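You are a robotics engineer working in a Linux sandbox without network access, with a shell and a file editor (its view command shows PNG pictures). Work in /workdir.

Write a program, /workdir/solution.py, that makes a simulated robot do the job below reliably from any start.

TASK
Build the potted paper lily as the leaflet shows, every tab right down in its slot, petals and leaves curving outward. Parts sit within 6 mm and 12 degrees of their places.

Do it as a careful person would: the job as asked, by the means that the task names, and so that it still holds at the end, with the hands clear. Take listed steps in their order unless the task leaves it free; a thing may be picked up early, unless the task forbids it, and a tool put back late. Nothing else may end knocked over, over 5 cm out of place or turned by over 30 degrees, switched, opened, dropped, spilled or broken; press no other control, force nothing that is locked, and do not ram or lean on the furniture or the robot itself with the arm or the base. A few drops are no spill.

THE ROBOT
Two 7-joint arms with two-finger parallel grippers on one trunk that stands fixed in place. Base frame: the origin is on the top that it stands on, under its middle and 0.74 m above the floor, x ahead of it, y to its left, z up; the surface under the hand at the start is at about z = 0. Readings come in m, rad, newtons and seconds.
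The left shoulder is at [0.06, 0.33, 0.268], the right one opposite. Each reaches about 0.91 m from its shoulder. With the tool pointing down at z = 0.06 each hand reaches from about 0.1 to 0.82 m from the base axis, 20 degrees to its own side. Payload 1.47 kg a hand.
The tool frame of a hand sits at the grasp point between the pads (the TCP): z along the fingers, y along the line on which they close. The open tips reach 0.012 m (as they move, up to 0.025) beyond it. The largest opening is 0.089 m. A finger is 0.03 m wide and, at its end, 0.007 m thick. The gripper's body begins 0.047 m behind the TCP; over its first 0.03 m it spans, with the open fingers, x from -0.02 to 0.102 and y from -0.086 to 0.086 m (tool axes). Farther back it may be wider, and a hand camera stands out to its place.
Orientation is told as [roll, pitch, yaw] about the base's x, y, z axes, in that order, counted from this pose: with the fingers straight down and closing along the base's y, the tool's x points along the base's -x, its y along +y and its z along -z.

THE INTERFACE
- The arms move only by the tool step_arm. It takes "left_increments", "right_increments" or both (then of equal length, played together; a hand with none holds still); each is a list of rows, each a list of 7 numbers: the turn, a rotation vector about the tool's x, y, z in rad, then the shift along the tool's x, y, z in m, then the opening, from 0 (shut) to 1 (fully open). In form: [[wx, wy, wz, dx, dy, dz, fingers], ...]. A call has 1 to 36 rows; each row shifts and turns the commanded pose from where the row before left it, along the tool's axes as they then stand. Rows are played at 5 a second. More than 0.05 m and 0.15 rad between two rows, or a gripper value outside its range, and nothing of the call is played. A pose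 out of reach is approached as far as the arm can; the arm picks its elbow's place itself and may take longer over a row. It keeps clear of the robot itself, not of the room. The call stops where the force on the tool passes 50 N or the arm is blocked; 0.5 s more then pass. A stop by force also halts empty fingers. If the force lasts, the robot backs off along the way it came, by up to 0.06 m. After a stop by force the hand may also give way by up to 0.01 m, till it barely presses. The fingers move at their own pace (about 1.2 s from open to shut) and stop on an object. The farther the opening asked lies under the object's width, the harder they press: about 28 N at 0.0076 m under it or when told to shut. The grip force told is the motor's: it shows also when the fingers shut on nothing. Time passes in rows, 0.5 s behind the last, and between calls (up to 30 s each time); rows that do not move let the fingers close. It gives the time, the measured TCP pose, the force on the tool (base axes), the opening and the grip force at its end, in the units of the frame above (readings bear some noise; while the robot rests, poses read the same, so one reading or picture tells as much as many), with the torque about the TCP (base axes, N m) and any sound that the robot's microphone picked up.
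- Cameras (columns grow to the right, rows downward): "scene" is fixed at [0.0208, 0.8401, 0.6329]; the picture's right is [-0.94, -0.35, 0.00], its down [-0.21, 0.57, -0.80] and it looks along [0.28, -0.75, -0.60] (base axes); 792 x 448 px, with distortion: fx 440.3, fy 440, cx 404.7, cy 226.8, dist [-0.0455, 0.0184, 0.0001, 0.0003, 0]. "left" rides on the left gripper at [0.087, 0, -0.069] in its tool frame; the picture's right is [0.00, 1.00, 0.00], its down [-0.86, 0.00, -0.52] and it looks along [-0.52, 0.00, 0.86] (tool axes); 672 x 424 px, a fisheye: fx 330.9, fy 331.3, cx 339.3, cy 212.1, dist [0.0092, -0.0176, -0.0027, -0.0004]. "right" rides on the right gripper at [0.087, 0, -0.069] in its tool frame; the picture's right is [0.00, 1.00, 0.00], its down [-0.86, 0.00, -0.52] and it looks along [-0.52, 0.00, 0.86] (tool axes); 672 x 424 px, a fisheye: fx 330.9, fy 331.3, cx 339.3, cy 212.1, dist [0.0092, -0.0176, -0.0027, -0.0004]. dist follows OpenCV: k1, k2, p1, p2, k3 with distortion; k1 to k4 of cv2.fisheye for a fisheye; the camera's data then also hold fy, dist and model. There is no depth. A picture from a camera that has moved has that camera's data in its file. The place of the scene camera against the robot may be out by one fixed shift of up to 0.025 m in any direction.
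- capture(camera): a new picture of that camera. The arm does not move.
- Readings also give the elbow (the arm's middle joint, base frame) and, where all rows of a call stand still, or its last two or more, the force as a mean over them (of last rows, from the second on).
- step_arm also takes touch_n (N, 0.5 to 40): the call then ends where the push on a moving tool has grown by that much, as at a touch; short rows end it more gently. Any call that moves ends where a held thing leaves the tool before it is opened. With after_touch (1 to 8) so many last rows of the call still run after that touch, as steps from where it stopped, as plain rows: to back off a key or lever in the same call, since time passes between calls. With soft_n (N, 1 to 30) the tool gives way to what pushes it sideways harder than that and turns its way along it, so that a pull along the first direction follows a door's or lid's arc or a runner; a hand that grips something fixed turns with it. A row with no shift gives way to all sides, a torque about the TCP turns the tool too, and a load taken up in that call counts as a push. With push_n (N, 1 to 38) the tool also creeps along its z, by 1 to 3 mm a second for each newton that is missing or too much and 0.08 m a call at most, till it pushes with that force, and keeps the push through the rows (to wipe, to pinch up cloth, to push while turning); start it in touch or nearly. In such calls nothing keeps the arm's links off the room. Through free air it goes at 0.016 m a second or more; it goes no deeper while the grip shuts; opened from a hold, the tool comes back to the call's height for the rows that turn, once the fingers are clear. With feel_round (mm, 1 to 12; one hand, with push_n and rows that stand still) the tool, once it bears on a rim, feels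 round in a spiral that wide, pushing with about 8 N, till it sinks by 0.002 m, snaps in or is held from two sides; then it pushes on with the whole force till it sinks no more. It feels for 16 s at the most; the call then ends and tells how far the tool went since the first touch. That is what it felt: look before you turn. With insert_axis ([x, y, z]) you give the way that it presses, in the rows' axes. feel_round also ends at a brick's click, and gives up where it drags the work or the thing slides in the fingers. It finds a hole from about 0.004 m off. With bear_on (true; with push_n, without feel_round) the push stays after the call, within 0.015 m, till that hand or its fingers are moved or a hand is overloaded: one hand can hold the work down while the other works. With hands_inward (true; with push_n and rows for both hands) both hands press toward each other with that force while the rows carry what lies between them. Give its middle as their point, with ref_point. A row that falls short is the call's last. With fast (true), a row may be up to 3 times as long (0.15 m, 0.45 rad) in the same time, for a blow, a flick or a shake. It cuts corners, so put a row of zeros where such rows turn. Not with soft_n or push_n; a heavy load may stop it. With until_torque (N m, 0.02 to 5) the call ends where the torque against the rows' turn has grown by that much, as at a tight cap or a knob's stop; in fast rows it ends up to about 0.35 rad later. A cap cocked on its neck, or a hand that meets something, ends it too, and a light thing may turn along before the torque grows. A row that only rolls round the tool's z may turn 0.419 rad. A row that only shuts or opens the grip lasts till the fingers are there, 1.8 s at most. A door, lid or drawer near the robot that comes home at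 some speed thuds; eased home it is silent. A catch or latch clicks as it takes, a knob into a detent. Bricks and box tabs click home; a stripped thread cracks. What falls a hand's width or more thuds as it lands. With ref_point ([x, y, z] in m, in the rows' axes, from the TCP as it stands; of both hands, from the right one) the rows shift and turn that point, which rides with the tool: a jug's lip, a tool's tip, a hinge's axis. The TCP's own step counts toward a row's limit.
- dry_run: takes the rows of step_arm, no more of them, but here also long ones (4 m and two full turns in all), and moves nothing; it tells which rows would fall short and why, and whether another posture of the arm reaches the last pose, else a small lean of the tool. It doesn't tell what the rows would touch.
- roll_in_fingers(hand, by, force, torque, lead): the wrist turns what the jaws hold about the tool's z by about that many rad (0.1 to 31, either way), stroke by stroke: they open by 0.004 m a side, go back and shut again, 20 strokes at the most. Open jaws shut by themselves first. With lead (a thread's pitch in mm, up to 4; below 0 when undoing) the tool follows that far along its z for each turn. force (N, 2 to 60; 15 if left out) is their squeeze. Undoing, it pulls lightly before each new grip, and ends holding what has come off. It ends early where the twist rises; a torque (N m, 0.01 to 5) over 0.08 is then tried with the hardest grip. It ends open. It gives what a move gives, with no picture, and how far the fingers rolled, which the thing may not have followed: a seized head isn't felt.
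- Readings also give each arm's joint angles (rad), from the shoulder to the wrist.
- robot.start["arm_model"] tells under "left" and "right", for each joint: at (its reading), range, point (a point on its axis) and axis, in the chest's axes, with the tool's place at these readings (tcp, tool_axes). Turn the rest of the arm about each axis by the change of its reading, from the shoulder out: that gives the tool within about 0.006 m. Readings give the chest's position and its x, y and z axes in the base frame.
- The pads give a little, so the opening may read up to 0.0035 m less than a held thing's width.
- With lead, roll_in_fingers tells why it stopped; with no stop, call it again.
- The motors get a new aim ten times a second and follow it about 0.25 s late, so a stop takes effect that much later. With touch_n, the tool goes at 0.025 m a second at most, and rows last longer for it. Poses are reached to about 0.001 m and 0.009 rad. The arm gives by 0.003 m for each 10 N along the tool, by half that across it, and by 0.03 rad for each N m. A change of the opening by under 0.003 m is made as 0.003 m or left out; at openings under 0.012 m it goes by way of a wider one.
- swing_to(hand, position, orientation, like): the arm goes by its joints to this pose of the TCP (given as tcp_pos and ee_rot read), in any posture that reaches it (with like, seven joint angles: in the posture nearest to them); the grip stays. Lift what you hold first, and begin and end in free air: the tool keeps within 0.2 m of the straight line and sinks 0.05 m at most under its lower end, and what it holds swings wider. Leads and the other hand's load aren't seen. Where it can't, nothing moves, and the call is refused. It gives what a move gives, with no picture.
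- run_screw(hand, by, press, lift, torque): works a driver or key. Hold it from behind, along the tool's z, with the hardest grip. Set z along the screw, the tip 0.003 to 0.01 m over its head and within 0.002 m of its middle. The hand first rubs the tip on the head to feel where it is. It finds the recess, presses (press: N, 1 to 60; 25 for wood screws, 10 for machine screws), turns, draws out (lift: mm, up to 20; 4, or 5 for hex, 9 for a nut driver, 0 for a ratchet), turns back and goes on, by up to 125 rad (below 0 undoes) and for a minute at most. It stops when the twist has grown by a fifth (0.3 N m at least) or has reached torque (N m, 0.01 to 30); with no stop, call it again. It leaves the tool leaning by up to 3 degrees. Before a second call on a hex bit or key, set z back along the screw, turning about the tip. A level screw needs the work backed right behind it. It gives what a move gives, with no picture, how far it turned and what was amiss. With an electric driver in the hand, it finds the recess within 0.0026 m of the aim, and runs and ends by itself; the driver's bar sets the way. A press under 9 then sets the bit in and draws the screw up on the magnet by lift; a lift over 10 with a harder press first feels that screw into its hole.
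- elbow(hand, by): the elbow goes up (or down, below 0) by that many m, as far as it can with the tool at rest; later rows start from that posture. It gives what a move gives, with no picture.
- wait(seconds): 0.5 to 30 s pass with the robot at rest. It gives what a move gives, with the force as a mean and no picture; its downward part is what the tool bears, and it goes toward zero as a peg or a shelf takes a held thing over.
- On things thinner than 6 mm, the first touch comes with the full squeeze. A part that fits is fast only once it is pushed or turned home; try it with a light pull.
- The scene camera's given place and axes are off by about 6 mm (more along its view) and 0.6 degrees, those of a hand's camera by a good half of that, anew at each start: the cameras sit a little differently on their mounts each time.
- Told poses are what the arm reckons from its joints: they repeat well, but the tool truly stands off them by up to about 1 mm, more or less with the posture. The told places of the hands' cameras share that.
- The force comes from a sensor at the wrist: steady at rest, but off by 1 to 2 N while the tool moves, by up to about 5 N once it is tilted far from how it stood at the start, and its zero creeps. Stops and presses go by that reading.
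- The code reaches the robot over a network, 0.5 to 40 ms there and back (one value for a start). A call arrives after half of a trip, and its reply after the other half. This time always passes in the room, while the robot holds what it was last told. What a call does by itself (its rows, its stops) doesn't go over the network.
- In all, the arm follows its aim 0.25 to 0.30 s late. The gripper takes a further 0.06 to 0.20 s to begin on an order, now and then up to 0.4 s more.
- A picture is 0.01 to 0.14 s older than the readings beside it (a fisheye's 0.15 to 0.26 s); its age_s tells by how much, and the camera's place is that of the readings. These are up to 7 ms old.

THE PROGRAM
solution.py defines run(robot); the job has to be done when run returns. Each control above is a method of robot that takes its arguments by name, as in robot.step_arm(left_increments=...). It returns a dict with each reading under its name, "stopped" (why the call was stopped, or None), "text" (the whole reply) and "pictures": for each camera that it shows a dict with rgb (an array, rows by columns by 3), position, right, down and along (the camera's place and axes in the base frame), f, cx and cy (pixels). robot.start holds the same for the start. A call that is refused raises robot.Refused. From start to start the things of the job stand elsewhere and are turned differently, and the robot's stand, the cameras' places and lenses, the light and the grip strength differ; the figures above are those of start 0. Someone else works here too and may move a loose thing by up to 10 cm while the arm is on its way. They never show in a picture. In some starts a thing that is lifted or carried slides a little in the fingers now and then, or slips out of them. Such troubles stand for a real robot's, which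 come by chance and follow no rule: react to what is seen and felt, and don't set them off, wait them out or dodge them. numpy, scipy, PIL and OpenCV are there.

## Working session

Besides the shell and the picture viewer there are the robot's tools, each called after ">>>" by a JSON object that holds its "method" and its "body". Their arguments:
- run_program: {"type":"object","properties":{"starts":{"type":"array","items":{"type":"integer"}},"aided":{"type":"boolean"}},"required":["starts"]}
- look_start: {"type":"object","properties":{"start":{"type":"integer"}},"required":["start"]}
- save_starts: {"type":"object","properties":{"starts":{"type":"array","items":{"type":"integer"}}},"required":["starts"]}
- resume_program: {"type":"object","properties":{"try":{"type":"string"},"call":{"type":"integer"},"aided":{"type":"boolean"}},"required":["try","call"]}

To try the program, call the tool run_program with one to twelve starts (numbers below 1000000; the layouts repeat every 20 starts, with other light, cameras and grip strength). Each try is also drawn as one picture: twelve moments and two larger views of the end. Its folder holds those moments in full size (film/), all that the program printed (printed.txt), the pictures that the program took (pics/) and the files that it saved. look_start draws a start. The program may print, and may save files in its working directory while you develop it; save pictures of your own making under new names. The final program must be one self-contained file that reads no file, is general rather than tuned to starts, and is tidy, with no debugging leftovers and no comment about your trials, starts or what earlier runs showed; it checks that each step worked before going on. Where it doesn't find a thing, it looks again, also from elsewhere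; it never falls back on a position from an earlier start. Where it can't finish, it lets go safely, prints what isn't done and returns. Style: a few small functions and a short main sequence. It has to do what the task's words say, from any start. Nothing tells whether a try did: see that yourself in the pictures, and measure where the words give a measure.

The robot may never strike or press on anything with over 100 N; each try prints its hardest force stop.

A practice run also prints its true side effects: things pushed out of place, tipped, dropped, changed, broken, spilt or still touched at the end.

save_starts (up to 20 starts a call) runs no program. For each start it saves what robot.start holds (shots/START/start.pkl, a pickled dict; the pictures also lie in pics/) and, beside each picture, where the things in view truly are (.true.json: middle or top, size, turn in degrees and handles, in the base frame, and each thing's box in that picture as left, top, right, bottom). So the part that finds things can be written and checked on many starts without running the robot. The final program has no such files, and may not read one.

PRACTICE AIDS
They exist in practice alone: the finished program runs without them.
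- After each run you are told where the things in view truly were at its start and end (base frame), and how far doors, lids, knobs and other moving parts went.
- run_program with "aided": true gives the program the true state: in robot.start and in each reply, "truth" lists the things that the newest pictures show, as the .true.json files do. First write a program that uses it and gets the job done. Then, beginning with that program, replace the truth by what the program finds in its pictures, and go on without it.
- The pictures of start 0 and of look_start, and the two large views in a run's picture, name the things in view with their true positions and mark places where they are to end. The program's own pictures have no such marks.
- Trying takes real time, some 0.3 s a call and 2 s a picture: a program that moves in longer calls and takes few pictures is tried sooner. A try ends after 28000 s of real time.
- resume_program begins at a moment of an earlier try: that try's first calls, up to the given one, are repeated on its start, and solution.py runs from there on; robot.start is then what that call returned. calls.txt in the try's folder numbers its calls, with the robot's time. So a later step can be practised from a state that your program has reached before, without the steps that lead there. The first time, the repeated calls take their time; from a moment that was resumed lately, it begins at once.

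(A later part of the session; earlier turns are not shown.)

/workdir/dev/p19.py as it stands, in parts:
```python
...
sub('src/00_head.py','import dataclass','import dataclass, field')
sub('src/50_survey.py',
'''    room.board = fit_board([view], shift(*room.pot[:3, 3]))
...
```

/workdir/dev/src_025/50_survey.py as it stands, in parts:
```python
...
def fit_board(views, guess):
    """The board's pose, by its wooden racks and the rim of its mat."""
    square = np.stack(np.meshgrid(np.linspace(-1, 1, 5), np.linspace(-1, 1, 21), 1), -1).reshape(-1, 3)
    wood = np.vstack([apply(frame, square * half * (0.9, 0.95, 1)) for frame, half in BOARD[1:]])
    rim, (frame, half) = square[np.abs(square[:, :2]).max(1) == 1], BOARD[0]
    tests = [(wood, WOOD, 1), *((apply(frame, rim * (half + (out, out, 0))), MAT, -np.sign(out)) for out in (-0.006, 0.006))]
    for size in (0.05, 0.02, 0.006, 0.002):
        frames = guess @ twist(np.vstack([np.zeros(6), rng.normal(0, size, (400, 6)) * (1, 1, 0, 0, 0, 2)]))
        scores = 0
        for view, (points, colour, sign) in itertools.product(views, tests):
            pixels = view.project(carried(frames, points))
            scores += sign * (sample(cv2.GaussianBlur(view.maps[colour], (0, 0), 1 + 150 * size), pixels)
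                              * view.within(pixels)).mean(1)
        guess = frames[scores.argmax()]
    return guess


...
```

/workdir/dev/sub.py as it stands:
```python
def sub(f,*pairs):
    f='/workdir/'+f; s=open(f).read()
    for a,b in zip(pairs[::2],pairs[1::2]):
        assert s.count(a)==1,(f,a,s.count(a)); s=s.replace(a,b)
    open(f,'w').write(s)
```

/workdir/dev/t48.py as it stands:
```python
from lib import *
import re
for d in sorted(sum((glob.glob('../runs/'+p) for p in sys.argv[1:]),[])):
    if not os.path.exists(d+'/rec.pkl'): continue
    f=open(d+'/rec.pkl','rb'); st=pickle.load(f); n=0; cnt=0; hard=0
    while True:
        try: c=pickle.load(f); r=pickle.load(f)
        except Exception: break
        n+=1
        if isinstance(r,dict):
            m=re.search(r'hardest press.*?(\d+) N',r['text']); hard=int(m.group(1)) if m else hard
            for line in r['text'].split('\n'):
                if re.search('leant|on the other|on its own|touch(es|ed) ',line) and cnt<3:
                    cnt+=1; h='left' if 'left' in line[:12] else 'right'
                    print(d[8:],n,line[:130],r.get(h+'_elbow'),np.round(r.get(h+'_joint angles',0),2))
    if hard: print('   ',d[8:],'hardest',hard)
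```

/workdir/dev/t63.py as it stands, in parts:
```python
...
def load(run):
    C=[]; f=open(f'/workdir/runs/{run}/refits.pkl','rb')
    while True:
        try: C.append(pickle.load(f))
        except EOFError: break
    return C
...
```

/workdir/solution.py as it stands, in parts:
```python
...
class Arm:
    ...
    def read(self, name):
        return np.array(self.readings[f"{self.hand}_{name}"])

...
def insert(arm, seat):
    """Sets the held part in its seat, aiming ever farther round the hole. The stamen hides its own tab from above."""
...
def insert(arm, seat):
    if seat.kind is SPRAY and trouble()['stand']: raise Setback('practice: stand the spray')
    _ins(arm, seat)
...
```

>>> {"method": "run_program", "body": {"starts": [4,15,12,2,3,5,8,10], "aided": true}}

```text
start 4: the program ran to its end; ended at 2172 s after 1132 calls; force stops 0; side effects: none; picture: runs/025_start4/film.png
truly, at the start (base frame, m): leaf spray middle [0.36, -0.266, 0.035], turned -90.0 degrees; stamen bunch middle [0.367, 0.039, 0.019], turned 26.0 degrees; lily petal middle [0.25, 0.085, 0.048], turned 0.0 degrees; lily petal middle [0.25, 0.155, 0.048], turned 0.0 degrees; lily petal middle [0.091, 0.198, 0.008], turned -6.0 degrees; lily petal middle [0.145, -0.227, 0.017], turned -2.0 degrees; lily petal middle [0.25, -0.305, 0.048], turned 0.0 degrees; lily petal middle [0.255, -0.452, 0.018], turned 80.0 degrees; lily pot middle [0.265, -0.075, 0.065], turned -90.0 degrees; lily project board middle [0.31, -0.075, 0.012], turned -90.0 degrees; lily leaflet middle [0.581, -0.064, 0.133], turned -89.0 degrees
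truly, at the end (base frame, m): leaf spray middle [0.266, -0.153, 0.076], turned -90.0 degrees; stamen bunch middle [0.265, -0.075, 0.157], turned -135.0 degrees; lily petal middle [0.266, -0.134, 0.145], turned -90.0 degrees; lily petal middle [0.214, -0.046, 0.145], turned 150.0 degrees; lily petal middle [0.214, -0.104, 0.145], turned -150.0 degrees; lily petal middle [0.316, -0.104, 0.145], turned -30.0 degrees; lily petal middle [0.316, -0.045, 0.145], turned 30.0 degrees; lily petal middle [0.265, -0.016, 0.145], turned 90.0 degrees
Trying again: practice: stand the spray
Trying again: the right hand cannot get at the leaf spray
Trying again: the right hand cannot get at the leaf spray
Trying again: the leaf spray has to be laid where it can be taken better
Trying again: practice: dropped the stamen bunch at [0.352 0.021 0.122]
Trying again: the petal has to be laid where it can be taken better
Trying again: practice: dropped the petal at [0.145 0.111 0.148]
Trying again: practice: dropped the petal at [ 0.284 -0.457  0.098]
Trying again: the petal slipped from the right hand
Trying again: the right arm stopped (right hand): the held thing left the tool; the commanded pose is now the measured one
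Trying again: the petal slipped from the right hand
Trying again: practice: dropped the petal at [ 0.389 -0.051  0.315]
Trying again: the left hand cannot get at the petal
Trying again: the left hand cannot get at the petal
Trying again: the petal has to be laid where it can be taken better
Trying again: the petal has to be laid where it can be taken better
Trying again: the left arm stopped (left hand): the held thing left the tool; the commanded pose is now the measured one
Trying again: the petal slipped from the left hand
The lily is built.
real 3647 calls 1132

start 15: the program ran to its end; ended at 1733 s after 947 calls; force stops 0; side effects: none; picture: runs/025_start15/film.png
truly, at the start (base frame, m): leaf spray middle [0.36, -0.266, 0.035], turned -90.0 degrees; stamen bunch middle [0.402, 0.058, 0.019], turned 2.0 degrees; lily petal middle [0.25, 0.085, 0.048], turned 0.0 degrees; lily petal middle [0.25, 0.155, 0.048], turned 0.0 degrees; lily petal middle [0.25, 0.225, 0.048], turned 0.0 degrees; lily petal middle [0.25, -0.235, 0.048], turned 0.0 degrees; lily petal middle [0.14, -0.163, 0.014], turned -99.0 degrees; lily petal middle [0.075, -0.46, 0.008], turned -18.0 degrees; lily leaflet middle [0.576, -0.065, 0.133], turned -89.0 degrees; lily pot middle [0.265, -0.075, 0.065], turned -90.0 degrees; lily project board middle [0.31, -0.075, 0.012], turned -90.0 degrees
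truly, at the end (base frame, m): leaf spray middle [0.266, -0.153, 0.076], turned -90.0 degrees; stamen bunch middle [0.265, -0.075, 0.157], turned -75.0 degrees; lily petal middle [0.266, -0.133, 0.145], turned -90.0 degrees; lily petal middle [0.214, -0.104, 0.145], turned -150.0 degrees; lily petal middle [0.214, -0.046, 0.145], turned 150.0 degrees; lily petal middle [0.316, -0.046, 0.145], turned 30.0 degrees; lily petal middle [0.316, -0.104, 0.145], turned -30.0 degrees; lily petal middle [0.265, -0.016, 0.145], turned 90.0 degrees
Trying again: practice: stand the spray
Trying again: the left hand missed the leaf spray
Trying again: the right hand cannot get at the leaf spray
Trying again: the right hand cannot get at the leaf spray
Trying again: practice: dropped the stamen bunch at [0.368 0.022 0.134]
Trying again: practice: dropped the petal at [ 0.292 -0.169  0.252]
Trying again: practice: dropped the petal at [0.295 0.055 0.166]
Trying again: practice: dropped the petal at [0.396 0.021 0.172]
Trying again: the petal slipped from the left hand
Trying again: the petal has to be laid where it can be taken better
Trying again: the petal has to be laid where it can be taken better
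The lily is built.
real 2817 calls 947

start 12: the program ran to its end; ended at 1905 s after 982 calls; force stops 0; side effects: none; picture: runs/025_start12/film.png
truly, at the start (base frame, m): leaf spray middle [0.41, -0.016, 0.035], turned -90.0 degrees; stamen bunch middle [0.371, 0.312, 0.019], turned -36.0 degrees; lily petal middle [0.192, 0.239, 0.014], turned -71.0 degrees; lily petal middle [0.3, 0.405, 0.048], turned 0.0 degrees; lily petal middle [0.109, 0.456, 0.008], turned -78.0 degrees; lily petal middle [0.3, 0.015, 0.048], turned 0.0 degrees; lily petal middle [0.148, -0.017, 0.008], turned -52.0 degrees; lily petal middle [0.3, -0.125, 0.048], turned 0.0 degrees; lily leaflet middle [0.634, 0.192, 0.133], turned -88.0 degrees; lily pot middle [0.315, 0.175, 0.065], turned -90.0 degrees; lily project board middle [0.36, 0.175, 0.012], turned -90.0 degrees
truly, at the end (base frame, m): leaf spray middle [0.312, 0.097, 0.076], turned -91.0 degrees; stamen bunch middle [0.314, 0.176, 0.157], turned 121.0 degrees; lily petal middle [0.262, 0.148, 0.145], turned -151.0 degrees; lily petal middle [0.264, 0.206, 0.145], turned 149.0 degrees; lily petal middle [0.364, 0.145, 0.145], turned -31.0 degrees; lily petal middle [0.316, 0.234, 0.145], turned 89.0 degrees; lily petal middle [0.313, 0.117, 0.145], turned -91.0 degrees; lily petal middle [0.366, 0.203, 0.145], turned 29.0 degrees
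Trying again: practice: dropped the leaf spray at [0.298 0.043 0.203]
Trying again: the leaf spray has to be laid where it can be taken better
Trying again: practice: dropped the stamen bunch at [0.399 0.173 0.208]
Trying again: the left hand cannot get at the stamen bunch
Trying again: the stamen bunch has to be laid where it can be taken better
Trying again: practice: dropped the petal at [0.346 0.071 0.251]
Trying again: the petal has to be laid where it can be taken better
Trying again: practice: dropped the petal at [0.233 0.229 0.335]
Trying again: the petal slipped from the right hand
Trying again: practice: dropped the petal at [0.322 0.468 0.292]
Trying again: the petal slipped from the left hand
Trying again: the left arm cannot get there
The lily is built.
real 3193 calls 982

start 2: the program ran to its end; ended at 2204 s after 1175 calls; force stops 0; side effects: none; picture: runs/025_start2/film.png
truly, at the start (base frame, m): leaf spray middle [0.36, -0.266, 0.035], turned -90.0 degrees; stamen bunch middle [0.321, 0.12, 0.019], turned 95.0 degrees; lily petal middle [0.25, 0.085, 0.048], turned 0.0 degrees; lily petal middle [0.01, 0.169, 0.008], turned -37.0 degrees; lily petal middle [0.235, 0.321, 0.01], turned 83.0 degrees; lily petal middle [0.25, -0.235, 0.048], turned 0.0 degrees; lily petal middle [0.25, -0.305, 0.048], turned 0.0 degrees; lily petal middle [0.25, -0.375, 0.048], turned 0.0 degrees; lily pot middle [0.265, -0.075, 0.065], turned -90.0 degrees; lily leaflet middle [0.594, -0.045, 0.133], turned -91.0 degrees; lily project board middle [0.31, -0.075, 0.012], turned -90.0 degrees
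truly, at the end (base frame, m): leaf spray middle [0.266, -0.153, 0.076], turned -90.0 degrees; stamen bunch middle [0.265, -0.074, 0.157], turned -44.0 degrees; lily petal middle [0.265, -0.133, 0.145], turned -90.0 degrees; lily petal middle [0.265, -0.019, 0.147], turned 90.0 degrees; lily petal middle [0.316, -0.104, 0.145], turned -30.0 degrees; lily petal middle [0.214, -0.104, 0.145], turned -150.0 degrees; lily petal middle [0.316, -0.046, 0.145], turned 30.0 degrees; lily petal middle [0.214, -0.046, 0.145], turned 150.0 degrees
Trying again: practice: stand the spray
Trying again: the leaf spray has to be laid where it can be taken better
Trying again: the leaf spray has to be laid where it can be taken better
Trying again: the leaf spray has to be laid where it can be taken better
Trying again: the leaf spray has to be laid where it can be taken better
Trying again: the stamen bunch has to be laid where it can be taken better
Trying again: practice: dropped the stamen bunch at [0.337 0.111 0.193]
Trying again: practice: dropped the petal at [ 0.241 -0.225  0.147]
Trying again: practice: dropped the petal at [0.407 0.239 0.157]
Trying again: the petal slipped from the right hand
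Trying again: the petal has to be laid where it can be taken better
Trying again: practice: dropped the petal at [ 0.433 -0.03   0.342]
Trying again: the petal slipped from the left hand
The lily is built.
real 3667 calls 1175

start 3: the program ran to its end; ended at 2160 s after 1073 calls; force stops 0; side effects: none; picture: runs/025_start3/film.png
truly, at the start (base frame, m): leaf spray middle [0.41, -0.016, 0.035], turned -90.0 degrees; stamen bunch middle [0.458, 0.181, 0.019], turned 101.0 degrees; lily petal middle [0.196, 0.257, 0.011], turned 86.0 degrees; lily petal middle [0.3, 0.405, 0.048], turned 0.0 degrees; lily petal middle [0.22, 0.56, 0.007], turned -70.0 degrees; lily petal middle [0.151, 0.007, 0.008], turned -41.0 degrees; lily petal middle [0.3, -0.055, 0.048], turned 0.0 degrees; lily petal middle [0.111, -0.169, 0.008], turned -12.0 degrees; lily pot middle [0.315, 0.175, 0.065], turned -90.0 degrees; lily project board middle [0.36, 0.175, 0.012], turned -90.0 degrees; lily leaflet middle [0.636, 0.162, 0.133], turned -87.0 degrees
truly, at the end (base frame, m): leaf spray middle [0.315, 0.097, 0.076], turned -90.0 degrees; stamen bunch middle [0.315, 0.175, 0.157], turned 120.0 degrees; lily petal middle [0.315, 0.234, 0.145], turned 90.0 degrees; lily petal middle [0.366, 0.205, 0.145], turned 30.0 degrees; lily petal middle [0.366, 0.146, 0.145], turned -30.0 degrees; lily petal middle [0.266, 0.203, 0.147], turned 150.0 degrees; lily petal middle [0.534, -0.028, 0.034], turned -95.0 degrees; lily petal middle [0.315, 0.117, 0.145], turned -90.0 degrees
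Trying again: practice: dropped the leaf spray at [ 0.418 -0.024  0.098]
Trying again: practice: dropped the stamen bunch at [0.393 0.144 0.149]
Trying again: the right arm stopped (right hand): the held thing left the tool; the commanded pose is now the measured one
Trying again: practice: dropped the petal at [0.253 0.081 0.191]
Trying again: the petal slipped from the right hand
Trying again: the right arm finds no free way
Trying again: practice: dropped the petal at [0.538 0.006 0.398]
Trying again: the right arm finds no free way
Trying again: the petal has to be laid where it can be taken better
Trying again: the petal has to be laid where it can be taken better
Trying again: the right hand cannot get at the petal
Trying again: the left hand cannot get at the petal
Trying again: the left hand cannot get at the petal
Trying again: the right hand cannot get at the petal
Trying again: the right hand cannot get at the petal
Trying again: the left hand cannot get at the petal
Trying again: the left hand cannot get at the petal
Trying again: the right hand cannot get at the petal
Trying again: the right hand cannot get at the petal
Trying again: the left hand cannot get at the petal
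Trying again: the left hand cannot get at the petal
Trying again: the right hand cannot get at the petal
Trying again: the left hand cannot get at the petal
Giving up: the right hand cannot get at the petal
Not done: petal at 300 degrees
real 3728 calls 1073

start 5: the program ran to its end; ended at 1444 s after 770 calls; force stops 0; side effects: none; picture: runs/025_start5/film.png
truly, at the start (base frame, m): leaf spray middle [0.41, -0.166, 0.035], turned -90.0 degrees; stamen bunch middle [0.376, 0.159, 0.019], turned -4.0 degrees; lily petal middle [0.3, 0.185, 0.048], turned 0.0 degrees; lily petal middle [0.3, 0.255, 0.048], turned 0.0 degrees; lily petal middle [0.3, 0.325, 0.048], turned 0.0 degrees; lily petal middle [0.174, -0.136, 0.012], turned 12.0 degrees; lily petal middle [0.3, -0.205, 0.048], turned 0.0 degrees; lily petal middle [0.3, -0.275, 0.048], turned 0.0 degrees; lily pot middle [0.315, 0.025, 0.065], turned -90.0 degrees; lily project board middle [0.36, 0.025, 0.012], turned -90.0 degrees; lily leaflet middle [0.639, 0.015, 0.133], turned -93.0 degrees
truly, at the end (base frame, m): leaf spray middle [0.315, -0.053, 0.076], turned -90.0 degrees; stamen bunch middle [0.315, 0.026, 0.157], turned 136.0 degrees; lily petal middle [0.315, 0.084, 0.145], turned 90.0 degrees; lily petal middle [0.264, -0.004, 0.145], turned -150.0 degrees; lily petal middle [0.315, -0.034, 0.145], turned -90.0 degrees; lily petal middle [0.366, -0.004, 0.145], turned -30.0 degrees; lily petal middle [0.264, 0.054, 0.145], turned 150.0 degrees; lily petal middle [0.366, 0.054, 0.145], turned 30.0 degrees
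Trying again: practice: dropped the leaf spray at [ 0.414 -0.183  0.094]
Trying again: the right hand cannot get at the leaf spray
Trying again: practice: dropped the stamen bunch at [0.392 0.124 0.103]
Trying again: practice: dropped the petal at [ 0.329 -0.088  0.223]
Trying again: practice: dropped the petal at [0.376 0.125 0.241]
Trying again: practice: dropped the petal at [0.382 0.372 0.118]
Trying again: the petal slipped from the left hand
The lily is built.
real 2457 calls 770

start 8: the program ran to its end; ended at 2516 s after 1381 calls; force stops 0; side effects: none; picture: runs/025_start8/film.png
truly, at the start (base frame, m): leaf spray middle [0.41, -0.166, 0.035], turned -90.0 degrees; stamen bunch middle [0.374, 0.129, 0.019], turned 39.0 degrees; lily petal middle [0.3, 0.185, 0.048], turned 0.0 degrees; lily petal middle [0.3, 0.255, 0.048], turned 0.0 degrees; lily petal middle [0.3, 0.325, 0.048], turned 0.0 degrees; lily petal middle [0.3, -0.135, 0.048], turned 0.0 degrees; lily petal middle [0.3, -0.205, 0.048], turned 0.0 degrees; lily petal middle [0.239, -0.381, 0.032], turned 28.0 degrees; lily leaflet middle [0.64, -0.01, 0.133], turned -88.0 degrees; lily pot middle [0.315, 0.025, 0.065], turned -90.0 degrees; lily project board middle [0.36, 0.025, 0.012], turned -90.0 degrees
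truly, at the end (base frame, m): leaf spray middle [0.305, -0.056, 0.076], turned -96.0 degrees; stamen bunch middle [0.313, 0.022, 0.157], turned 86.0 degrees; lily petal middle [0.319, 0.08, 0.145], turned 84.0 degrees; lily petal middle [0.265, 0.056, 0.145], turned 144.0 degrees; lily petal middle [0.308, -0.037, 0.145], turned -96.0 degrees; lily petal middle [0.259, -0.003, 0.145], turned -156.0 degrees; lily petal middle [0.361, -0.012, 0.145], turned -36.0 degrees; lily petal middle [0.366, 0.045, 0.145], turned 24.0 degrees
Trying again: practice: stand the spray
Trying again: the left hand missed the leaf spray
Trying again: the leaf spray has to be laid where it can be taken better
Trying again: the leaf spray has to be laid where it can be taken better
Trying again: the leaf spray has to be laid where it can be taken better
Trying again: the leaf spray has to be laid where it can be taken better
Trying again: the leaf spray has to be laid where it can be taken better
Trying again: the leaf spray has to be laid where it can be taken better
Trying again: practice: dropped the stamen bunch at [ 0.413 -0.013  0.151]
Trying again: practice: dropped the petal at [0.373 0.109 0.172]
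Trying again: practice: dropped the petal at [ 0.325 -0.156  0.167]
Trying again: practice: dropped the petal at [ 0.424 -0.06   0.234]
Trying again: the petal slipped from the right hand
Trying again: the right hand missed the petal
Trying again: the right hand cannot set the petal at 60 degrees as it holds it
Trying again: the left hand missed the petal
Trying again: the left hand missed the petal
Trying again: the left hand missed the petal
Trying again: the left hand missed the petal
Trying again: the right hand cannot set the petal at 60 degrees as it holds it
The lily is built.
real 4031 calls 1381

start 10: the program ran to its end; ended at 1953 s after 1052 calls; force stops 0; side effects: none; picture: runs/025_start10/film.png
truly, at the start (base frame, m): leaf spray middle [0.41, -0.166, 0.035], turned -90.0 degrees; stamen bunch middle [0.494, -0.088, 0.019], turned -109.0 degrees; lily petal middle [0.3, 0.185, 0.048], turned 0.0 degrees; lily petal middle [0.3, 0.255, 0.048], turned 0.0 degrees; lily petal middle [0.239, 0.423, 0.014], turned -70.0 degrees; lily petal middle [0.3, -0.135, 0.048], turned 0.0 degrees; lily petal middle [0.3, -0.205, 0.048], turned 0.0 degrees; lily petal middle [0.3, -0.275, 0.048], turned 0.0 degrees; lily pot middle [0.315, 0.025, 0.065], turned -90.0 degrees; lily project board middle [0.36, 0.025, 0.012], turned -90.0 degrees; lily leaflet middle [0.644, 0.011, 0.133], turned -89.0 degrees
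truly, at the end (base frame, m): leaf spray middle [0.315, -0.053, 0.076], turned -90.0 degrees; stamen bunch middle [0.315, 0.025, 0.157], turned -103.0 degrees; lily petal middle [0.315, -0.033, 0.145], turned -90.0 degrees; lily petal middle [0.264, -0.004, 0.145], turned -150.0 degrees; lily petal middle [0.264, 0.055, 0.145], turned 150.0 degrees; lily petal middle [0.366, -0.004, 0.145], turned -30.0 degrees; lily petal middle [0.366, 0.054, 0.145], turned 30.0 degrees; lily petal middle [0.315, 0.084, 0.145], turned 90.0 degrees
truly, parts that move: brown carton left wall turns from 90 (shut) to 0 (open) degrees: 2 at the start, 2 to 2 on the way, 2 at the end; brown carton left top flap turns from 90 (shut) to 0 (open) degrees: 0 at the start, 0 to 0 on the way, 0 at the end
Trying again: practice: stand the spray
Trying again: the left hand missed the leaf spray
Trying again: the leaf spray has to be laid where it can be taken better
Trying again: the leaf spray has to be laid where it can be taken better
Trying again: the leaf spray has to be laid where it can be taken better
Trying again: practice: dropped the stamen bunch at [ 0.485 -0.07   0.11 ]
Trying again: practice: dropped the petal at [ 0.381 -0.241  0.181]
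Trying again: the petal has to be laid where it can be taken better
Trying again: practice: dropped the petal at [ 0.401 -0.148  0.292]
Trying again: practice: dropped the petal at [ 0.173 -0.123  0.106]
Trying again: the petal slipped from the left hand
Trying again: the petal has to be laid where it can be taken better
The lily is built.
real 3071 calls 1052
```

```bash
cd /workdir; grep "SETBACK\|chosen\|laid\|grasped" runs/025_start8/log.txt | cut -c1-170 | tail -48; python3 dev/t48.py 'runs/025*' 2>&1 | tail
```

```text
chosen petal at 0 degrees [0.29  0.325 0.067] set right pick right final
   grasped right petal at [38.  0. 51.] w 0.034
chosen petal at 120 degrees [ 0.239 -0.381  0.012] set left pick right passing
   grasped right petal at [-0. -1.  2.] w 0.0056
!! SETBACK practice: dropped the petal at [ 0.424 -0.06   0.234]
!! SETBACK the petal slipped from the right hand
   laid petal [0.415 0.001 0.212]
chosen petal at 120 degrees [ 0.393 -0.036  0.023] set left pick right passing
!! SETBACK the right arm stopped in row 16 (right hand): the force on the tool changed by as much as was asked; the commanded pose now lies on the row's line, as far alon
!! SETBACK the right hand missed the petal
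chosen petal at 120 degrees [ 0.393 -0.034  0.022] set left pick right passing
   grasped right petal at [ 0. -1. -3.] w 0.0056
   grasped left petal at [36.  0. 51.] w 0.0348
chosen petal at 240 degrees [0.291 0.256 0.066] set right pick right final
   grasped right petal at [36.  0. 51.] w 0.034
chosen petal at 60 degrees [ 0.352 -0.157  0.036] set right pick right final
   grasped right petal at [38.  0. 51.] w 0.034
!! SETBACK the right hand cannot set the petal at 60 degrees as it holds it
   laid petal [ 0.133 -0.159  0.044]
!! SETBACK pot moved [0.004 3.376] [-1.8 -0.4] -93.43733661539686 -94.0
chosen petal at 60 degrees [0.38  0.049 0.02 ] set right pick left passing
!! SETBACK the left arm stopped in row 18 (left hand): the force on the tool changed by as much as was asked; the commanded pose now lies on the row's line, as far along 
!! SETBACK the left hand missed the petal
chosen petal at 60 degrees [0.38  0.05  0.022] set right pick left passing
!! SETBACK the left arm stopped in row 18 (left hand): the force on the tool changed by as much as was asked; the commanded pose now lies on the row's line, as far along 
!! SETBACK the left hand missed the petal
chosen petal at 60 degrees [0.38  0.05  0.021] set right pick left passing
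!! SETBACK the left arm stopped in row 18 (left hand): the force on the tool changed by as much as was asked; the commanded pose now lies on the row's line, as far along 
!! SETBACK the left hand missed the petal
chosen petal at 60 degrees [0.381 0.049 0.02 ] set right pick left passing
!! SETBACK the left arm went astray
!! SETBACK the left arm stopped in row 18 (left hand): the force on the tool changed by as much as was asked; the commanded pose now lies on the row's line, as far along 
!! SETBACK the left hand missed the petal
chosen petal at 60 degrees [0.38  0.049 0.021] set right pick left passing
!! SETBACK the left arm went astray
!! SETBACK the left arm went astray
   grasped left petal at [ 0. -1. -1.] w 0.0056
   grasped right petal at [38.  0. 51.] w 0.0348
!! SETBACK the right hand cannot set the petal at 60 degrees as it holds it
   laid petal [ 0.174 -0.106  0.059]
chosen petal at 60 degrees [ 0.29  -0.206  0.065] set right pick right final
   grasped right petal at [38.  0. 51.] w 0.034
chosen petal at 180 degrees [ 0.176 -0.133  0.015] set left pick right passing
   grasped right petal at [ 0.  2. -2.] w 0.006
   grasped left petal at [38.  0. 51.] w 0.0348
chosen petal at 300 degrees [ 0.098 -0.21   0.013] set left pick right passing
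   grasped right petal at [-0.  1.  1.] w 0.0056
   grasped left petal at [38.  0. 51.] w 0.0348
```

```bash
cd /workdir && grep "SETBACK\|chosen\|laid\|grasped" runs/025_start3/log.txt | cut -c1-170 | sed -n 12,52p
```

```text
   grasped right stamen bunch at [-1. -1. 28.] w 0.0136
!! SETBACK the right arm stopped (right hand): the held thing left the tool; the commanded pose is now the measured one
   laid stamen bunch [0.398 0.106 0.116]
chosen stamen bunch [0.393 0.096 0.021] set right pick right final
   grasped right stamen bunch at [-0.  1. 28.] w 0.0128
chosen petal at 0 degrees [ 0.098 -0.184  0.014] set right pick left passing
   grasped left petal at [ 0.  2. -2.] w 0.0055
   grasped right petal at [38.  0. 51.] w 0.0348
chosen petal at 120 degrees [0.29  0.405 0.065] set left pick left final
   grasped left petal at [38.  0. 51.] w 0.0341
chosen petal at 240 degrees [0.132 0.001 0.014] set left pick right passing
   grasped right petal at [ 0. -1. -3.] w 0.0055
!! SETBACK practice: dropped the petal at [0.253 0.081 0.191]
!! SETBACK the petal slipped from the right hand
   laid petal [0.224 0.038 0.176]
chosen petal at 240 degrees [0.185 0.067 0.015] set left pick right passing
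!! SETBACK the right arm finds no free way
chosen petal at 240 degrees [ 0.29  -0.056  0.066] set left pick left final
   grasped left petal at [38.  0. 51.] w 0.0341
!! SETBACK practice: dropped the petal at [0.538 0.006 0.398]
   laid petal [ 0.557 -0.016  0.385]
chosen petal at 240 degrees [0.21  0.246 0.019] set left pick right passing
!! SETBACK the right arm finds no free way
chosen petal at 240 degrees [0.185 0.067 0.015] set left pick left passing
   grasped left petal at [-0.  1.  1.] w 0.0055
!! SETBACK the petal has to be laid where it can be taken better
!! SETBACK the left arm stopped in row 17 (left hand): the force on the tool changed by as much as was asked; the commanded pose now lies on the row's line, as far along 
   laid petal [ 0.354 -0.032  0.039]
chosen petal at 240 degrees [ 0.353 -0.043  0.023] set left pick right passing
   grasped right petal at [0. 0. 3.] w 0.0055
   grasped left petal at [38.  0. 51.] w 0.0348
chosen petal at 60 degrees [0.2   0.564 0.013] set right pick left passing
   grasped left petal at [-0.  2. -2.] w 0.0055
   grasped right petal at [38.  0. 51.] w 0.0348
chosen petal at 180 degrees [0.21  0.246 0.019] set left pick left others
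   grasped left petal at [24.  1. 53.] w 0.0073
!! SETBACK the petal has to be laid where it can be taken better
   laid petal [ 0.187 -0.061  0.028]
chosen petal at 180 degrees [ 0.185 -0.066  0.02 ] set left pick right passing
   grasped right petal at [ 0.  2. -2.] w 0.0059
   grasped left petal at [38.  0. 51.] w 0.0348
```

```bash
cd /workdir && n=$(grep -n "chosen petal at 60 degrees \[ 0.352" runs/025_start8/log.txt | cut -d: -f1); sed -n "$n,$((n+42))p" runs/025_start8/log.txt | cut -c1-190; python3 - <<'E'
import pickle,numpy as np
f=open('/workdir/runs/025_start8/rec.pkl','rb'); pickle.load(f); n=0; last=None
while True:
    try: c=pickle.load(f); r=pickle.load(f)
    except EOFError: break
    n+=1
    if isinstance(r,dict):
        s={t['name']:(tuple(np.round(t['centre'][:2],3)),t['yaw']) for t in r.get('truth',[]) if 'pot' in t['name'] or 'board' in t['name']}
        if len(s)==2 and s!=last: print(n,s); last=s
E
```

```text
chosen petal at 60 degrees [ 0.352 -0.157  0.036] set right pick right final
   up [-0.648 -0.02   0.761]
852 1577.3 step_ r [311.   56.7 241.5] q [ 0.89  0.09  0.11  1.87 -0.02  1.34 -0.03] F [0.21, 0.44, 0.41] w 0.0472 0.1   
853 1579.8 swing r [ 450.9 -261.6  279.6] q [ 0.18 -0.13 -0.05  2.01  0.08  1.43 -0.63] F [0.1, 0.4, 0.5] w 0.0472 0.1 dq 0.023  
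854 1583.5 swing r [ 415.7 -160.1   93.5] q [-0.2   0.53  0.58  1.87  0.    1.46 -2.66] F [-0.4, -0.2, 0.5] w 0.0472 0.1 dq 0.021  
856 capture right
857 1585.7 step_ r [ 421.2 -190.4  103.1] q [-0.24  0.5   0.56  1.87 -0.01  1.5  -2.71] F [0.0, 0.5, 0.3] w 0.0472 0.1   
859 capture right
860 1588.0 step_ r [ 415.8 -160.5   93.3] q [-0.2   0.54  0.58  1.87  0.    1.46 -2.66] F [0.0, 0.1, 0.4] w 0.0472 0.0   
   refit 55 close_in petal [0.95 0.94] truth [-0.8 -0.6  1.8 -0.1] moved [-0.3  0.2  0.8] [0.8 0.5 0.9] 
861 1589.0 step_ r [ 409.5 -160.8   86. ] q [-0.21  0.53  0.58  1.9   0.02  1.44 -2.68] F [0.1, 0.2, 0.6] w 0.0472 0.0   
862 1593.3 step_ r [ 379.6 -158.5   51.3] q [-0.22  0.53  0.58  2.03  0.02  1.31 -2.68] F [0.2, 0.6, 0.3] w 0.0472 0.0   
863 1594.7 step_ r [ 379.9 -158.8   51.4] q [-0.22  0.53  0.58  2.03  0.02  1.31 -2.68] F [0.05, 0.45, 0.75] w 0.034 17.1   
   grasped right petal at [38.  0. 51.] w 0.034
864 1597.2 step_ r [ 380.5 -159.3   69.7] q [-0.23  0.49  0.6   2.03  0.04  1.35 -2.68] F [0.0, 0.6, 0.4] w 0.034 17.1   
865 1597.9 step_ r [ 380.6 -158.8   81.9] q [-0.23  0.46  0.61  2.02  0.05  1.38 -2.68] F [0.0, 0.4, 0.2] w 0.034 16.8   
!! SETBACK the right hand cannot set the petal at 60 degrees as it holds it
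866 1602.9 swing r [ 397.1 -145.5  194.6] q [-0.25  0.34  0.66  1.82  0.12  1.67 -2.65] F [-0.1, 0.1, -0.1] w 0.034 16.8 dq 0.005  
867 1604.7 swing r [ 177.2 -149.6  223. ] q [ 0.27 -0.52  0.22  2.56  0.46  1.66 -2.03] F [0.1, 0.7, 0.4] w 0.034 16.8 dq 0.004  
868 1605.8 swing r [ 186.2 -178.1  100.5] q [ 0.24 -0.29  0.21  2.78  0.47  1.25 -2.2 ] F [-0.2, -0.1, 0.9] w 0.034 17.1 dq 0.047  
869 1609.8 step_ r [ 156.5 -170.8   61.9] q [ 0.29 -0.24  0.25  2.88  0.57  1.09 -2.22] F [-0.3, 0.3, 0.3] w 0.034 16.3   
870 1610.9 step_ r [ 156.4 -170.8   61.9] q [ 0.29 -0.24  0.25  2.88  0.57  1.09 -2.22] F [-0.07, 0.34, 0.31] w 0.0472 0.1   
871 1612.6 step_ r [ 177.4 -175.8   88.7] q [ 0.25 -0.28  0.21  2.81  0.5   1.2  -2.2 ] F [-0.2, 0.3, 0.2] w 0.0472 0.1   
   laid petal [ 0.133 -0.159  0.044]
   up at release [-0.521 -0.335  0.785]
872 1614.9 swing r [ 240.8 -559.6  380.1] q [-0.41 -0.65 -0.31  2.14 -0.19  1.63 -2.25] F [0.3, 0.6, 0.5] w 0.0472 0.1 dq 0.009  
873 1618.4 swing l [315.8 425.7 315.9] q [-0.3  -0.36  0.2   2.15 -0.26  1.78  2.48] F [0.0, 0.5, -0.2] w 0.0472 0.1 dq 0.023  
875 capture left
876 1620.9 swing l [320.2 272.5 316.1] q [ 0.22 -0.6   0.28  2.34 -0.28  1.59  2.02] F [-0.1, 0.3, -0.2] w 0.0472 0.1 dq 0.030  
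877 1622.3 swing l [247.7 145.6 316.5] q [ 0.8  -0.83  0.32  2.52 -0.31  1.41  1.59] F [-0.3, 0.4, -0.3] w 0.0472 0.0 dq 0.002  
879 capture left
880 1625.7 swing l [357.6 352.1 351.4] q [ 0.03 -0.65  0.06  2.28 -0.2   1.48  1.12] F [-0.2, 0.3, -0.5] w 0.0472 0.0 dq 0.021  
881 1628.0 swing l [241.1 619.5 380.2] q [-0.69 -0.46 -0.24  2.03 -0.1   1.56  0.67] F [-0.2, 0.6, -0.2] w 0.0472 0.0 dq 0.008  
882 1630.2 swing r [ 336.7 -566.5  265.2] q [-0.26 -0.16 -0.3   2.07 -0.23  1.52 -2.43] F [-0.2, 0.6, 0.4] w 0.0472 0.1 dq 0.029  
883 1631.6 swing r [ 336.5 -480.9  318.1] q [ 0.35 -0.4  -0.66  2.05 -0.22  1.72 -2.46] F [0.2, 0.1, 0.2] w 0.0472 0.0 dq 0.009  
884 1633.0 swing r [ 319.4 -414.3  316.8] q [ 0.97 -0.62 -1.04  2.02 -0.22  1.93 -2.49] F [-0.2, 0.4, 0.3] w 0.0472 0.1 dq 0.004  
886 capture right
887 1635.5 swing r [ 328.9 -274.5  352.5] q [ 0.63 -0.45 -0.5   2.06  0.1   1.81 -2.4 ] F [0.1, 0.5, 0.0] w 0.0472 0.1 dq 0.004  
888 1636.8 swing r [ 318.5 -133.9  316. ] q [ 0.31 -0.28  0.02  2.1   0.4   1.69 -2.31] F [0.0, 0.4, 0.3] w 0.0472 0.1 dq 0.015  
890 capture right
   board [0.001 0.026]
!! SETBACK pot moved [0.004 3.376] [-1.8 -0.4] -93.43733661539686 -94.0
surveyed 8 pe[ 290 -206   65] pe[  98 -210   13] pe[380  49  20]
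1 {'lily pot': ((np.float64(0.315), np.float64(0.025)), -90.0), 'lily project board': ((np.float64(0.36), np.float64(0.025)), -90.0)}
747 {'lily project board': ((np.float64(0.36), np.float64(0.025)), -90.0), 'lily pot': ((np.float64(0.313), np.float64(0.027)), -91.0)}
748 {'lily project board': ((np.float64(0.36), np.float64(0.025)), -90.0), 'lily pot': ((np.float64(0.309), np.float64(0.03)), -91.0)}
749 {'lily project board': ((np.float64(0.36), np.float64(0.025)), -90.0), 'lily pot': ((np.float64(0.313), np.float64(0.023)), -94.0)}
795 {'lily pot': ((np.float64(0.312), np.float64(0.023)), -94.0), 'lily project board': ((np.float64(0.36), np.float64(0.025)), -90.0)}
831 {'lily pot': ((np.float64(0.313), np.float64(0.023)), -94.0), 'lily project board': ((np.float64(0.36), np.float64(0.025)), -90.0)}
1119 {'lily pot': ((np.float64(0.312), np.float64(0.022)), -95.0), 'lily project board': ((np.float64(0.36), np.float64(0.025)), -90.0)}
1120 {'lily pot': ((np.float64(0.313), np.float64(0.022)), -96.0), 'lily project board': ((np.float64(0.36), np.float64(0.025)), -90.0)}
```

```bash
cd /workdir && awk '$1>=728 && $1<=756 || (p && $1!~/^[0-9]/){print; p=1} $1>756 && $1~/^[0-9]/{p=0}' runs/025_start8/log.txt | cut -c1-200 | head -50
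```

```text
728 1336.6 swing r [ 451.6 -351.6  358.2] q [ 0.03 -0.34 -0.08  2.02 -0.01  1.4  -0.18] F [0.4, 0.5, 0.5] w 0.026 0.0 dq 0.011  
729 1339.9 swing r [ 278.3 -414.3  316.2] q [ 0.8  -0.71 -0.9   2.13 -0.22  1.96 -2.49] F [0.3, 0.5, 0.5] w 0.026 0.0 dq 0.003  
731 capture right
732 1342.5 swing r [ 291.5 -274.4  345.1] q [ 0.56 -0.56 -0.43  2.17  0.11  1.83 -2.38] F [-0.3, 0.4, 0.6] w 0.026 0.0 dq 0.007  
733 1343.8 swing r [ 278.9 -133.5  316.2] q [ 0.3  -0.4   0.06  2.21  0.43  1.7  -2.29] F [0.2, 0.5, 0.5] w 0.026 0.2 dq 0.018  
735 capture right
   board [0.001 0.069]
surveyed 8 pe[ 290 -206   65] pe[291 256  66] pe[ 352 -157   36] pe[380  49  21] pe[393 -34  22]
   seat petal at 120 degrees [-181.8 -173.1  -95.6] [ -0.2   5.8 -31.2] False
   seat petal at 120 degrees [-28.6 -15.9   0.7] [   3.6    2.7 -119.7] False
   seat petal at 120 degrees [ 50.1 227.6 -95. ] [  2.    4.8 -30.2] False
   seat petal at 120 degrees [-117.1 -149.4 -100.4] [ 10.9  39.5 -33. ] False
   seat petal at 120 degrees [ 33.5  31.6 -80.8] [126.9 -93.5  45.5] False
   seat petal at 120 degrees [   7.3 -139.6 -102.2] [ 30.2  90.3 100.6] False
chosen petal at 120 degrees [ 0.393 -0.034  0.022] set left pick right passing
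   up [-0.155  0.973  0.173]
736 1375.9 step_ r [ 278.6 -133.9  316.1] q [ 0.3  -0.41  0.06  2.21  0.43  1.7  -2.29] F [0.13, 0.37, 0.48] w 0.0128 0.0   
737 1378.6 swing r [411.2 -79.2  93.6] q [ 0.43  0.15  0.2   2.26 -0.06  0.83 -0.63] F [0.6, 0.6, 0.5] w 0.0128 0.0 dq 0.050  
739 capture right
740 1380.8 step_ r [441.5 -87.1 104.6] q [ 0.4   0.18  0.18  2.18 -0.07  0.88 -0.68] F [0.2, 0.4, 0.4] w 0.0128 0.1   
742 capture right
743 1383.1 step_ r [411.9 -79.6  94.2] q [ 0.42  0.15  0.2   2.26 -0.06  0.83 -0.63] F [0.3, 0.4, 0.2] w 0.0128 0.1   
   refit 43 close_in petal [0.85 0.94] truth [-0.2 -0.9 -0.2 -0.9] moved [ 1.  -2.6 -1.1] [-3.6 -1.9  0.1] 
744 1384.4 step_ r [409.2 -85.6  80.6] q [ 0.4   0.13  0.2   2.35  0.01  0.72 -0.69] F [0.4, 0.4, 0.5] w 0.0128 0.0   
745 1388.7 step_ r [406.6 -85.6  35.2] q [ 0.4   0.24  0.2   2.37 -0.03  0.58 -0.66] F [0.2, 0.5, 0.4] w 0.0128 0.1   
746 1390.0 step_ r [406.6 -85.9  35. ] q [ 0.4   0.24  0.19  2.37 -0.03  0.58 -0.66] F [0.78, 0.31, 0.51] w 0.0056 26.7   
   grasped right petal at [ 0. -1. -3.] w 0.0056
747 1392.5 step_ r [406.8 -86.4  52.1] q [ 0.4   0.2   0.2   2.37 -0.02  0.64 -0.66] F [2.2, -1.8, -2.3] w 0.006 26.6   
748 1393.2 step_ r [406.2 -85.2  64.8] q [ 0.4   0.16  0.2   2.36 -0.01  0.67 -0.67] F [1.5, -0.5, -2.2] w 0.006 27.0   
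749 1397.3 swing r [ 432.3 -134.4  109.7] q [ 0.31  0.09  0.17  2.29 -0.02  0.87 -0.98] F [0.7, 0.5, 0.2] w 0.0056 26.7 dq 0.083  
750 1398.8 swing r [438.4  52.9 173.3] q [ 0.44  0.19  0.2   2.07  0.67  0.81 -1.45] F [0.2, 0.3, 0.3] w 0.0056 26.8 dq 0.047  
751 1400.0 swing r [425.5 120.6 194.8] q [ 0.52  0.21  0.21  2.07  1.09  0.7  -1.76] F [0.2, 0.5, 0.3] w 0.0056 26.8 dq 0.014  
752 1401.5 step_ l [240.  620.1 380.4] q [-0.69 -0.46 -0.24  2.03 -0.11  1.56  0.67] F [-0.02, 0.22, -0.31] w 0.0464 0.0   
753 1403.2 swing l [371.7 200.9 292.4] q [ 0.07 -0.74  0.02  2.61  0.58  1.08 -0.18] F [0.0, 0.4, 0.1] w 0.0464 0.0 dq 0.014  
755 capture left
756 1405.5 step_ l [366.7 181.  316.7] q [ 0.09 -0.76  0.06  2.56  0.59  1.12 -0.1 ] F [-0.2, 0.7, -0.3] w 0.0464 0.0   
```

```bash
cd /workdir && python3 - <<'E'
import sys; sys.path.insert(0,'dev')
from sub import sub
sub('src/50_survey.py',"        scores = 0\n","        scores = np.zeros(len(frames))\n")
E
dev/build.sh; awk 'length>120{n++; if(length>m)m=length} END{print n, m}' solution.py; awk 'length>124{print FILENAME":"FNR": "length}' src/*.py; python3 -m pyflakes solution.py 2>&1 | head; grep -n "log(\|open(\|pickle\|truth\|print(" solution.py; python3 - <<'E'
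import ast,re
s=open('/workdir/solution.py').read(); t=ast.parse(s)
names=[n.name for n in ast.walk(t) if isinstance(n,(ast.FunctionDef,ast.ClassDef))]+[x.id for n in t.body if isinstance(n,ast.Assign) for y in n.targets for x in ast.walk(y) if isinstance(x,ast.Name)]
print('unused',[n for n in names if len(re.findall(r'\b'+n+r'\b',s))<2])
print(sorted([(n.end_lineno-n.lineno+1,n.name) for n in ast.walk(t) if isinstance(n,ast.FunctionDef)])[-10:], len([n for n in ast.walk(t) if isinstance(n,ast.FunctionDef)]))
E
```

```text
1627 solution.py
13 126
src/30_arm.py:65: 126
src/40_motion.py:145: 126
src/40_motion.py:341: 125
src/50_survey.py:32: 125
src/60_task.py:331: 125
python3.13: No module named pyflakes
41:            print(f"Trying again: {setback}")
1623:        print(f"Giving up: {setback}")
1627:    print(f"Not done: {missing}" if missing else "The lily is built.")
unused ['run', 'at_height', 'OTHER']
[(19, 'lower'), (20, '__init__'), (21, 'insert'), (22, 'calibrate'), (22, 'take_aim'), (24, 'find_parts'), (25, 'lay_down'), (26, 'refine'), (36, 'plan'), (55, 'route')] 144
```

```bash
cd /workdir && awk 'length>120{print FILENAME":"FNR": "$0}' src/*.py; grep -n "at_height\|OTHER" dev/*.py | cut -c1-80 | head
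```

```text
src/10_shapes.py:128:         taker = np.vstack([carried(self.final[0].frame @ shift(z=z), hand_spheres(self.final[0].wide)) for z in (-0.03, 0)])
src/20_vision.py:139:             nudged = [view.project(apply(frame @ pivot @ nudge @ inv(pivot), points)) for nudge in twist(np.eye(6) * 1e-5)]
src/20_vision.py:174:     for keep, size, spread in zip((60, 50, 40, 30, 20, 12, 8), (1, 0.8, 0.6, 0.45, 0.3, 0.2, 0.12), (7, 5, 5, 3, 3, 3, 1)):
src/30_arm.py:65:         upper = [beads(p[1] - 0.015 * a[1], p[2] - 0.04 * a[2], 5, 0.056), beads(shoulder, shoulder + 0.115 * a[2], 3, 0.058)]
src/30_arm.py:91:         """How awkward postures are (a leaning elbow, a flipped wrist, joints near their ends), and the slope of that."""
src/30_arm.py:111:             step = ease + (slopes @ np.linalg.solve(slopes.swapaxes(1, 2) @ slopes + damping, wanted[..., None]))[..., 0]
src/40_motion.py:145:         beside, column = (spheres + (spheres[:, 3:] > 0.04) * (0, 0, 0, ARM_BERTH) for spheres in (beside, self.chain.column))
src/40_motion.py:191:             total = costs[chosen] + self.chain.strain(track)[0].max(1) + 0.03 * ((track[:, 0] - self.posture) ** 2).sum(1)
src/40_motion.py:222:             """The gaps of the arm to the room and the body, of a swaying part to the room, and to the carry space's rim."""
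src/40_motion.py:341:         targets = here @ np.array([shift(0, 0.03, -0.012), shift(0, -0.03, -0.012), shift(-0.02, 0, -0.025), shift(z=-0.03)])
src/50_survey.py:32:     tests = [(wood, WOOD, 1), *((apply(frame, rim * (half + (out, out, 0))), MAT, -np.sign(out)) for out in (-0.006, 0.006))]
src/50_survey.py:71:     votes = [sum(spot_hole(view, frame @ SEATS[0].frame, False, 2.5 * MM) is not None for view in views) for frame in turns]
src/60_task.py:331:                 views.append(look(take_turn(arm), [room.head], arm.side * np.add(azimuth, (-20, 0, 20)), (40, 50, 60), 0.26))
dev/t25.py:16:        h=kw['hand']; c=C[h]; o=C[OTHER[h]]; q=np.array(kw['like']
dev/t31.py:18:            h='left' if 'left_increments' in kw else 'right'; a=A[
dev/t46.py:27:            a=A[kw['hand']]; G=gaps(a,A[OTHER[a.hand]],np.linspace
dev/t46.py:31:            h='left' if 'left_increments' in kw else 'right'; a=A[
dev/t49.py:10:            h=kw['hand']; ex=ch[h].spheres(np.array(kw['like'])[No
```

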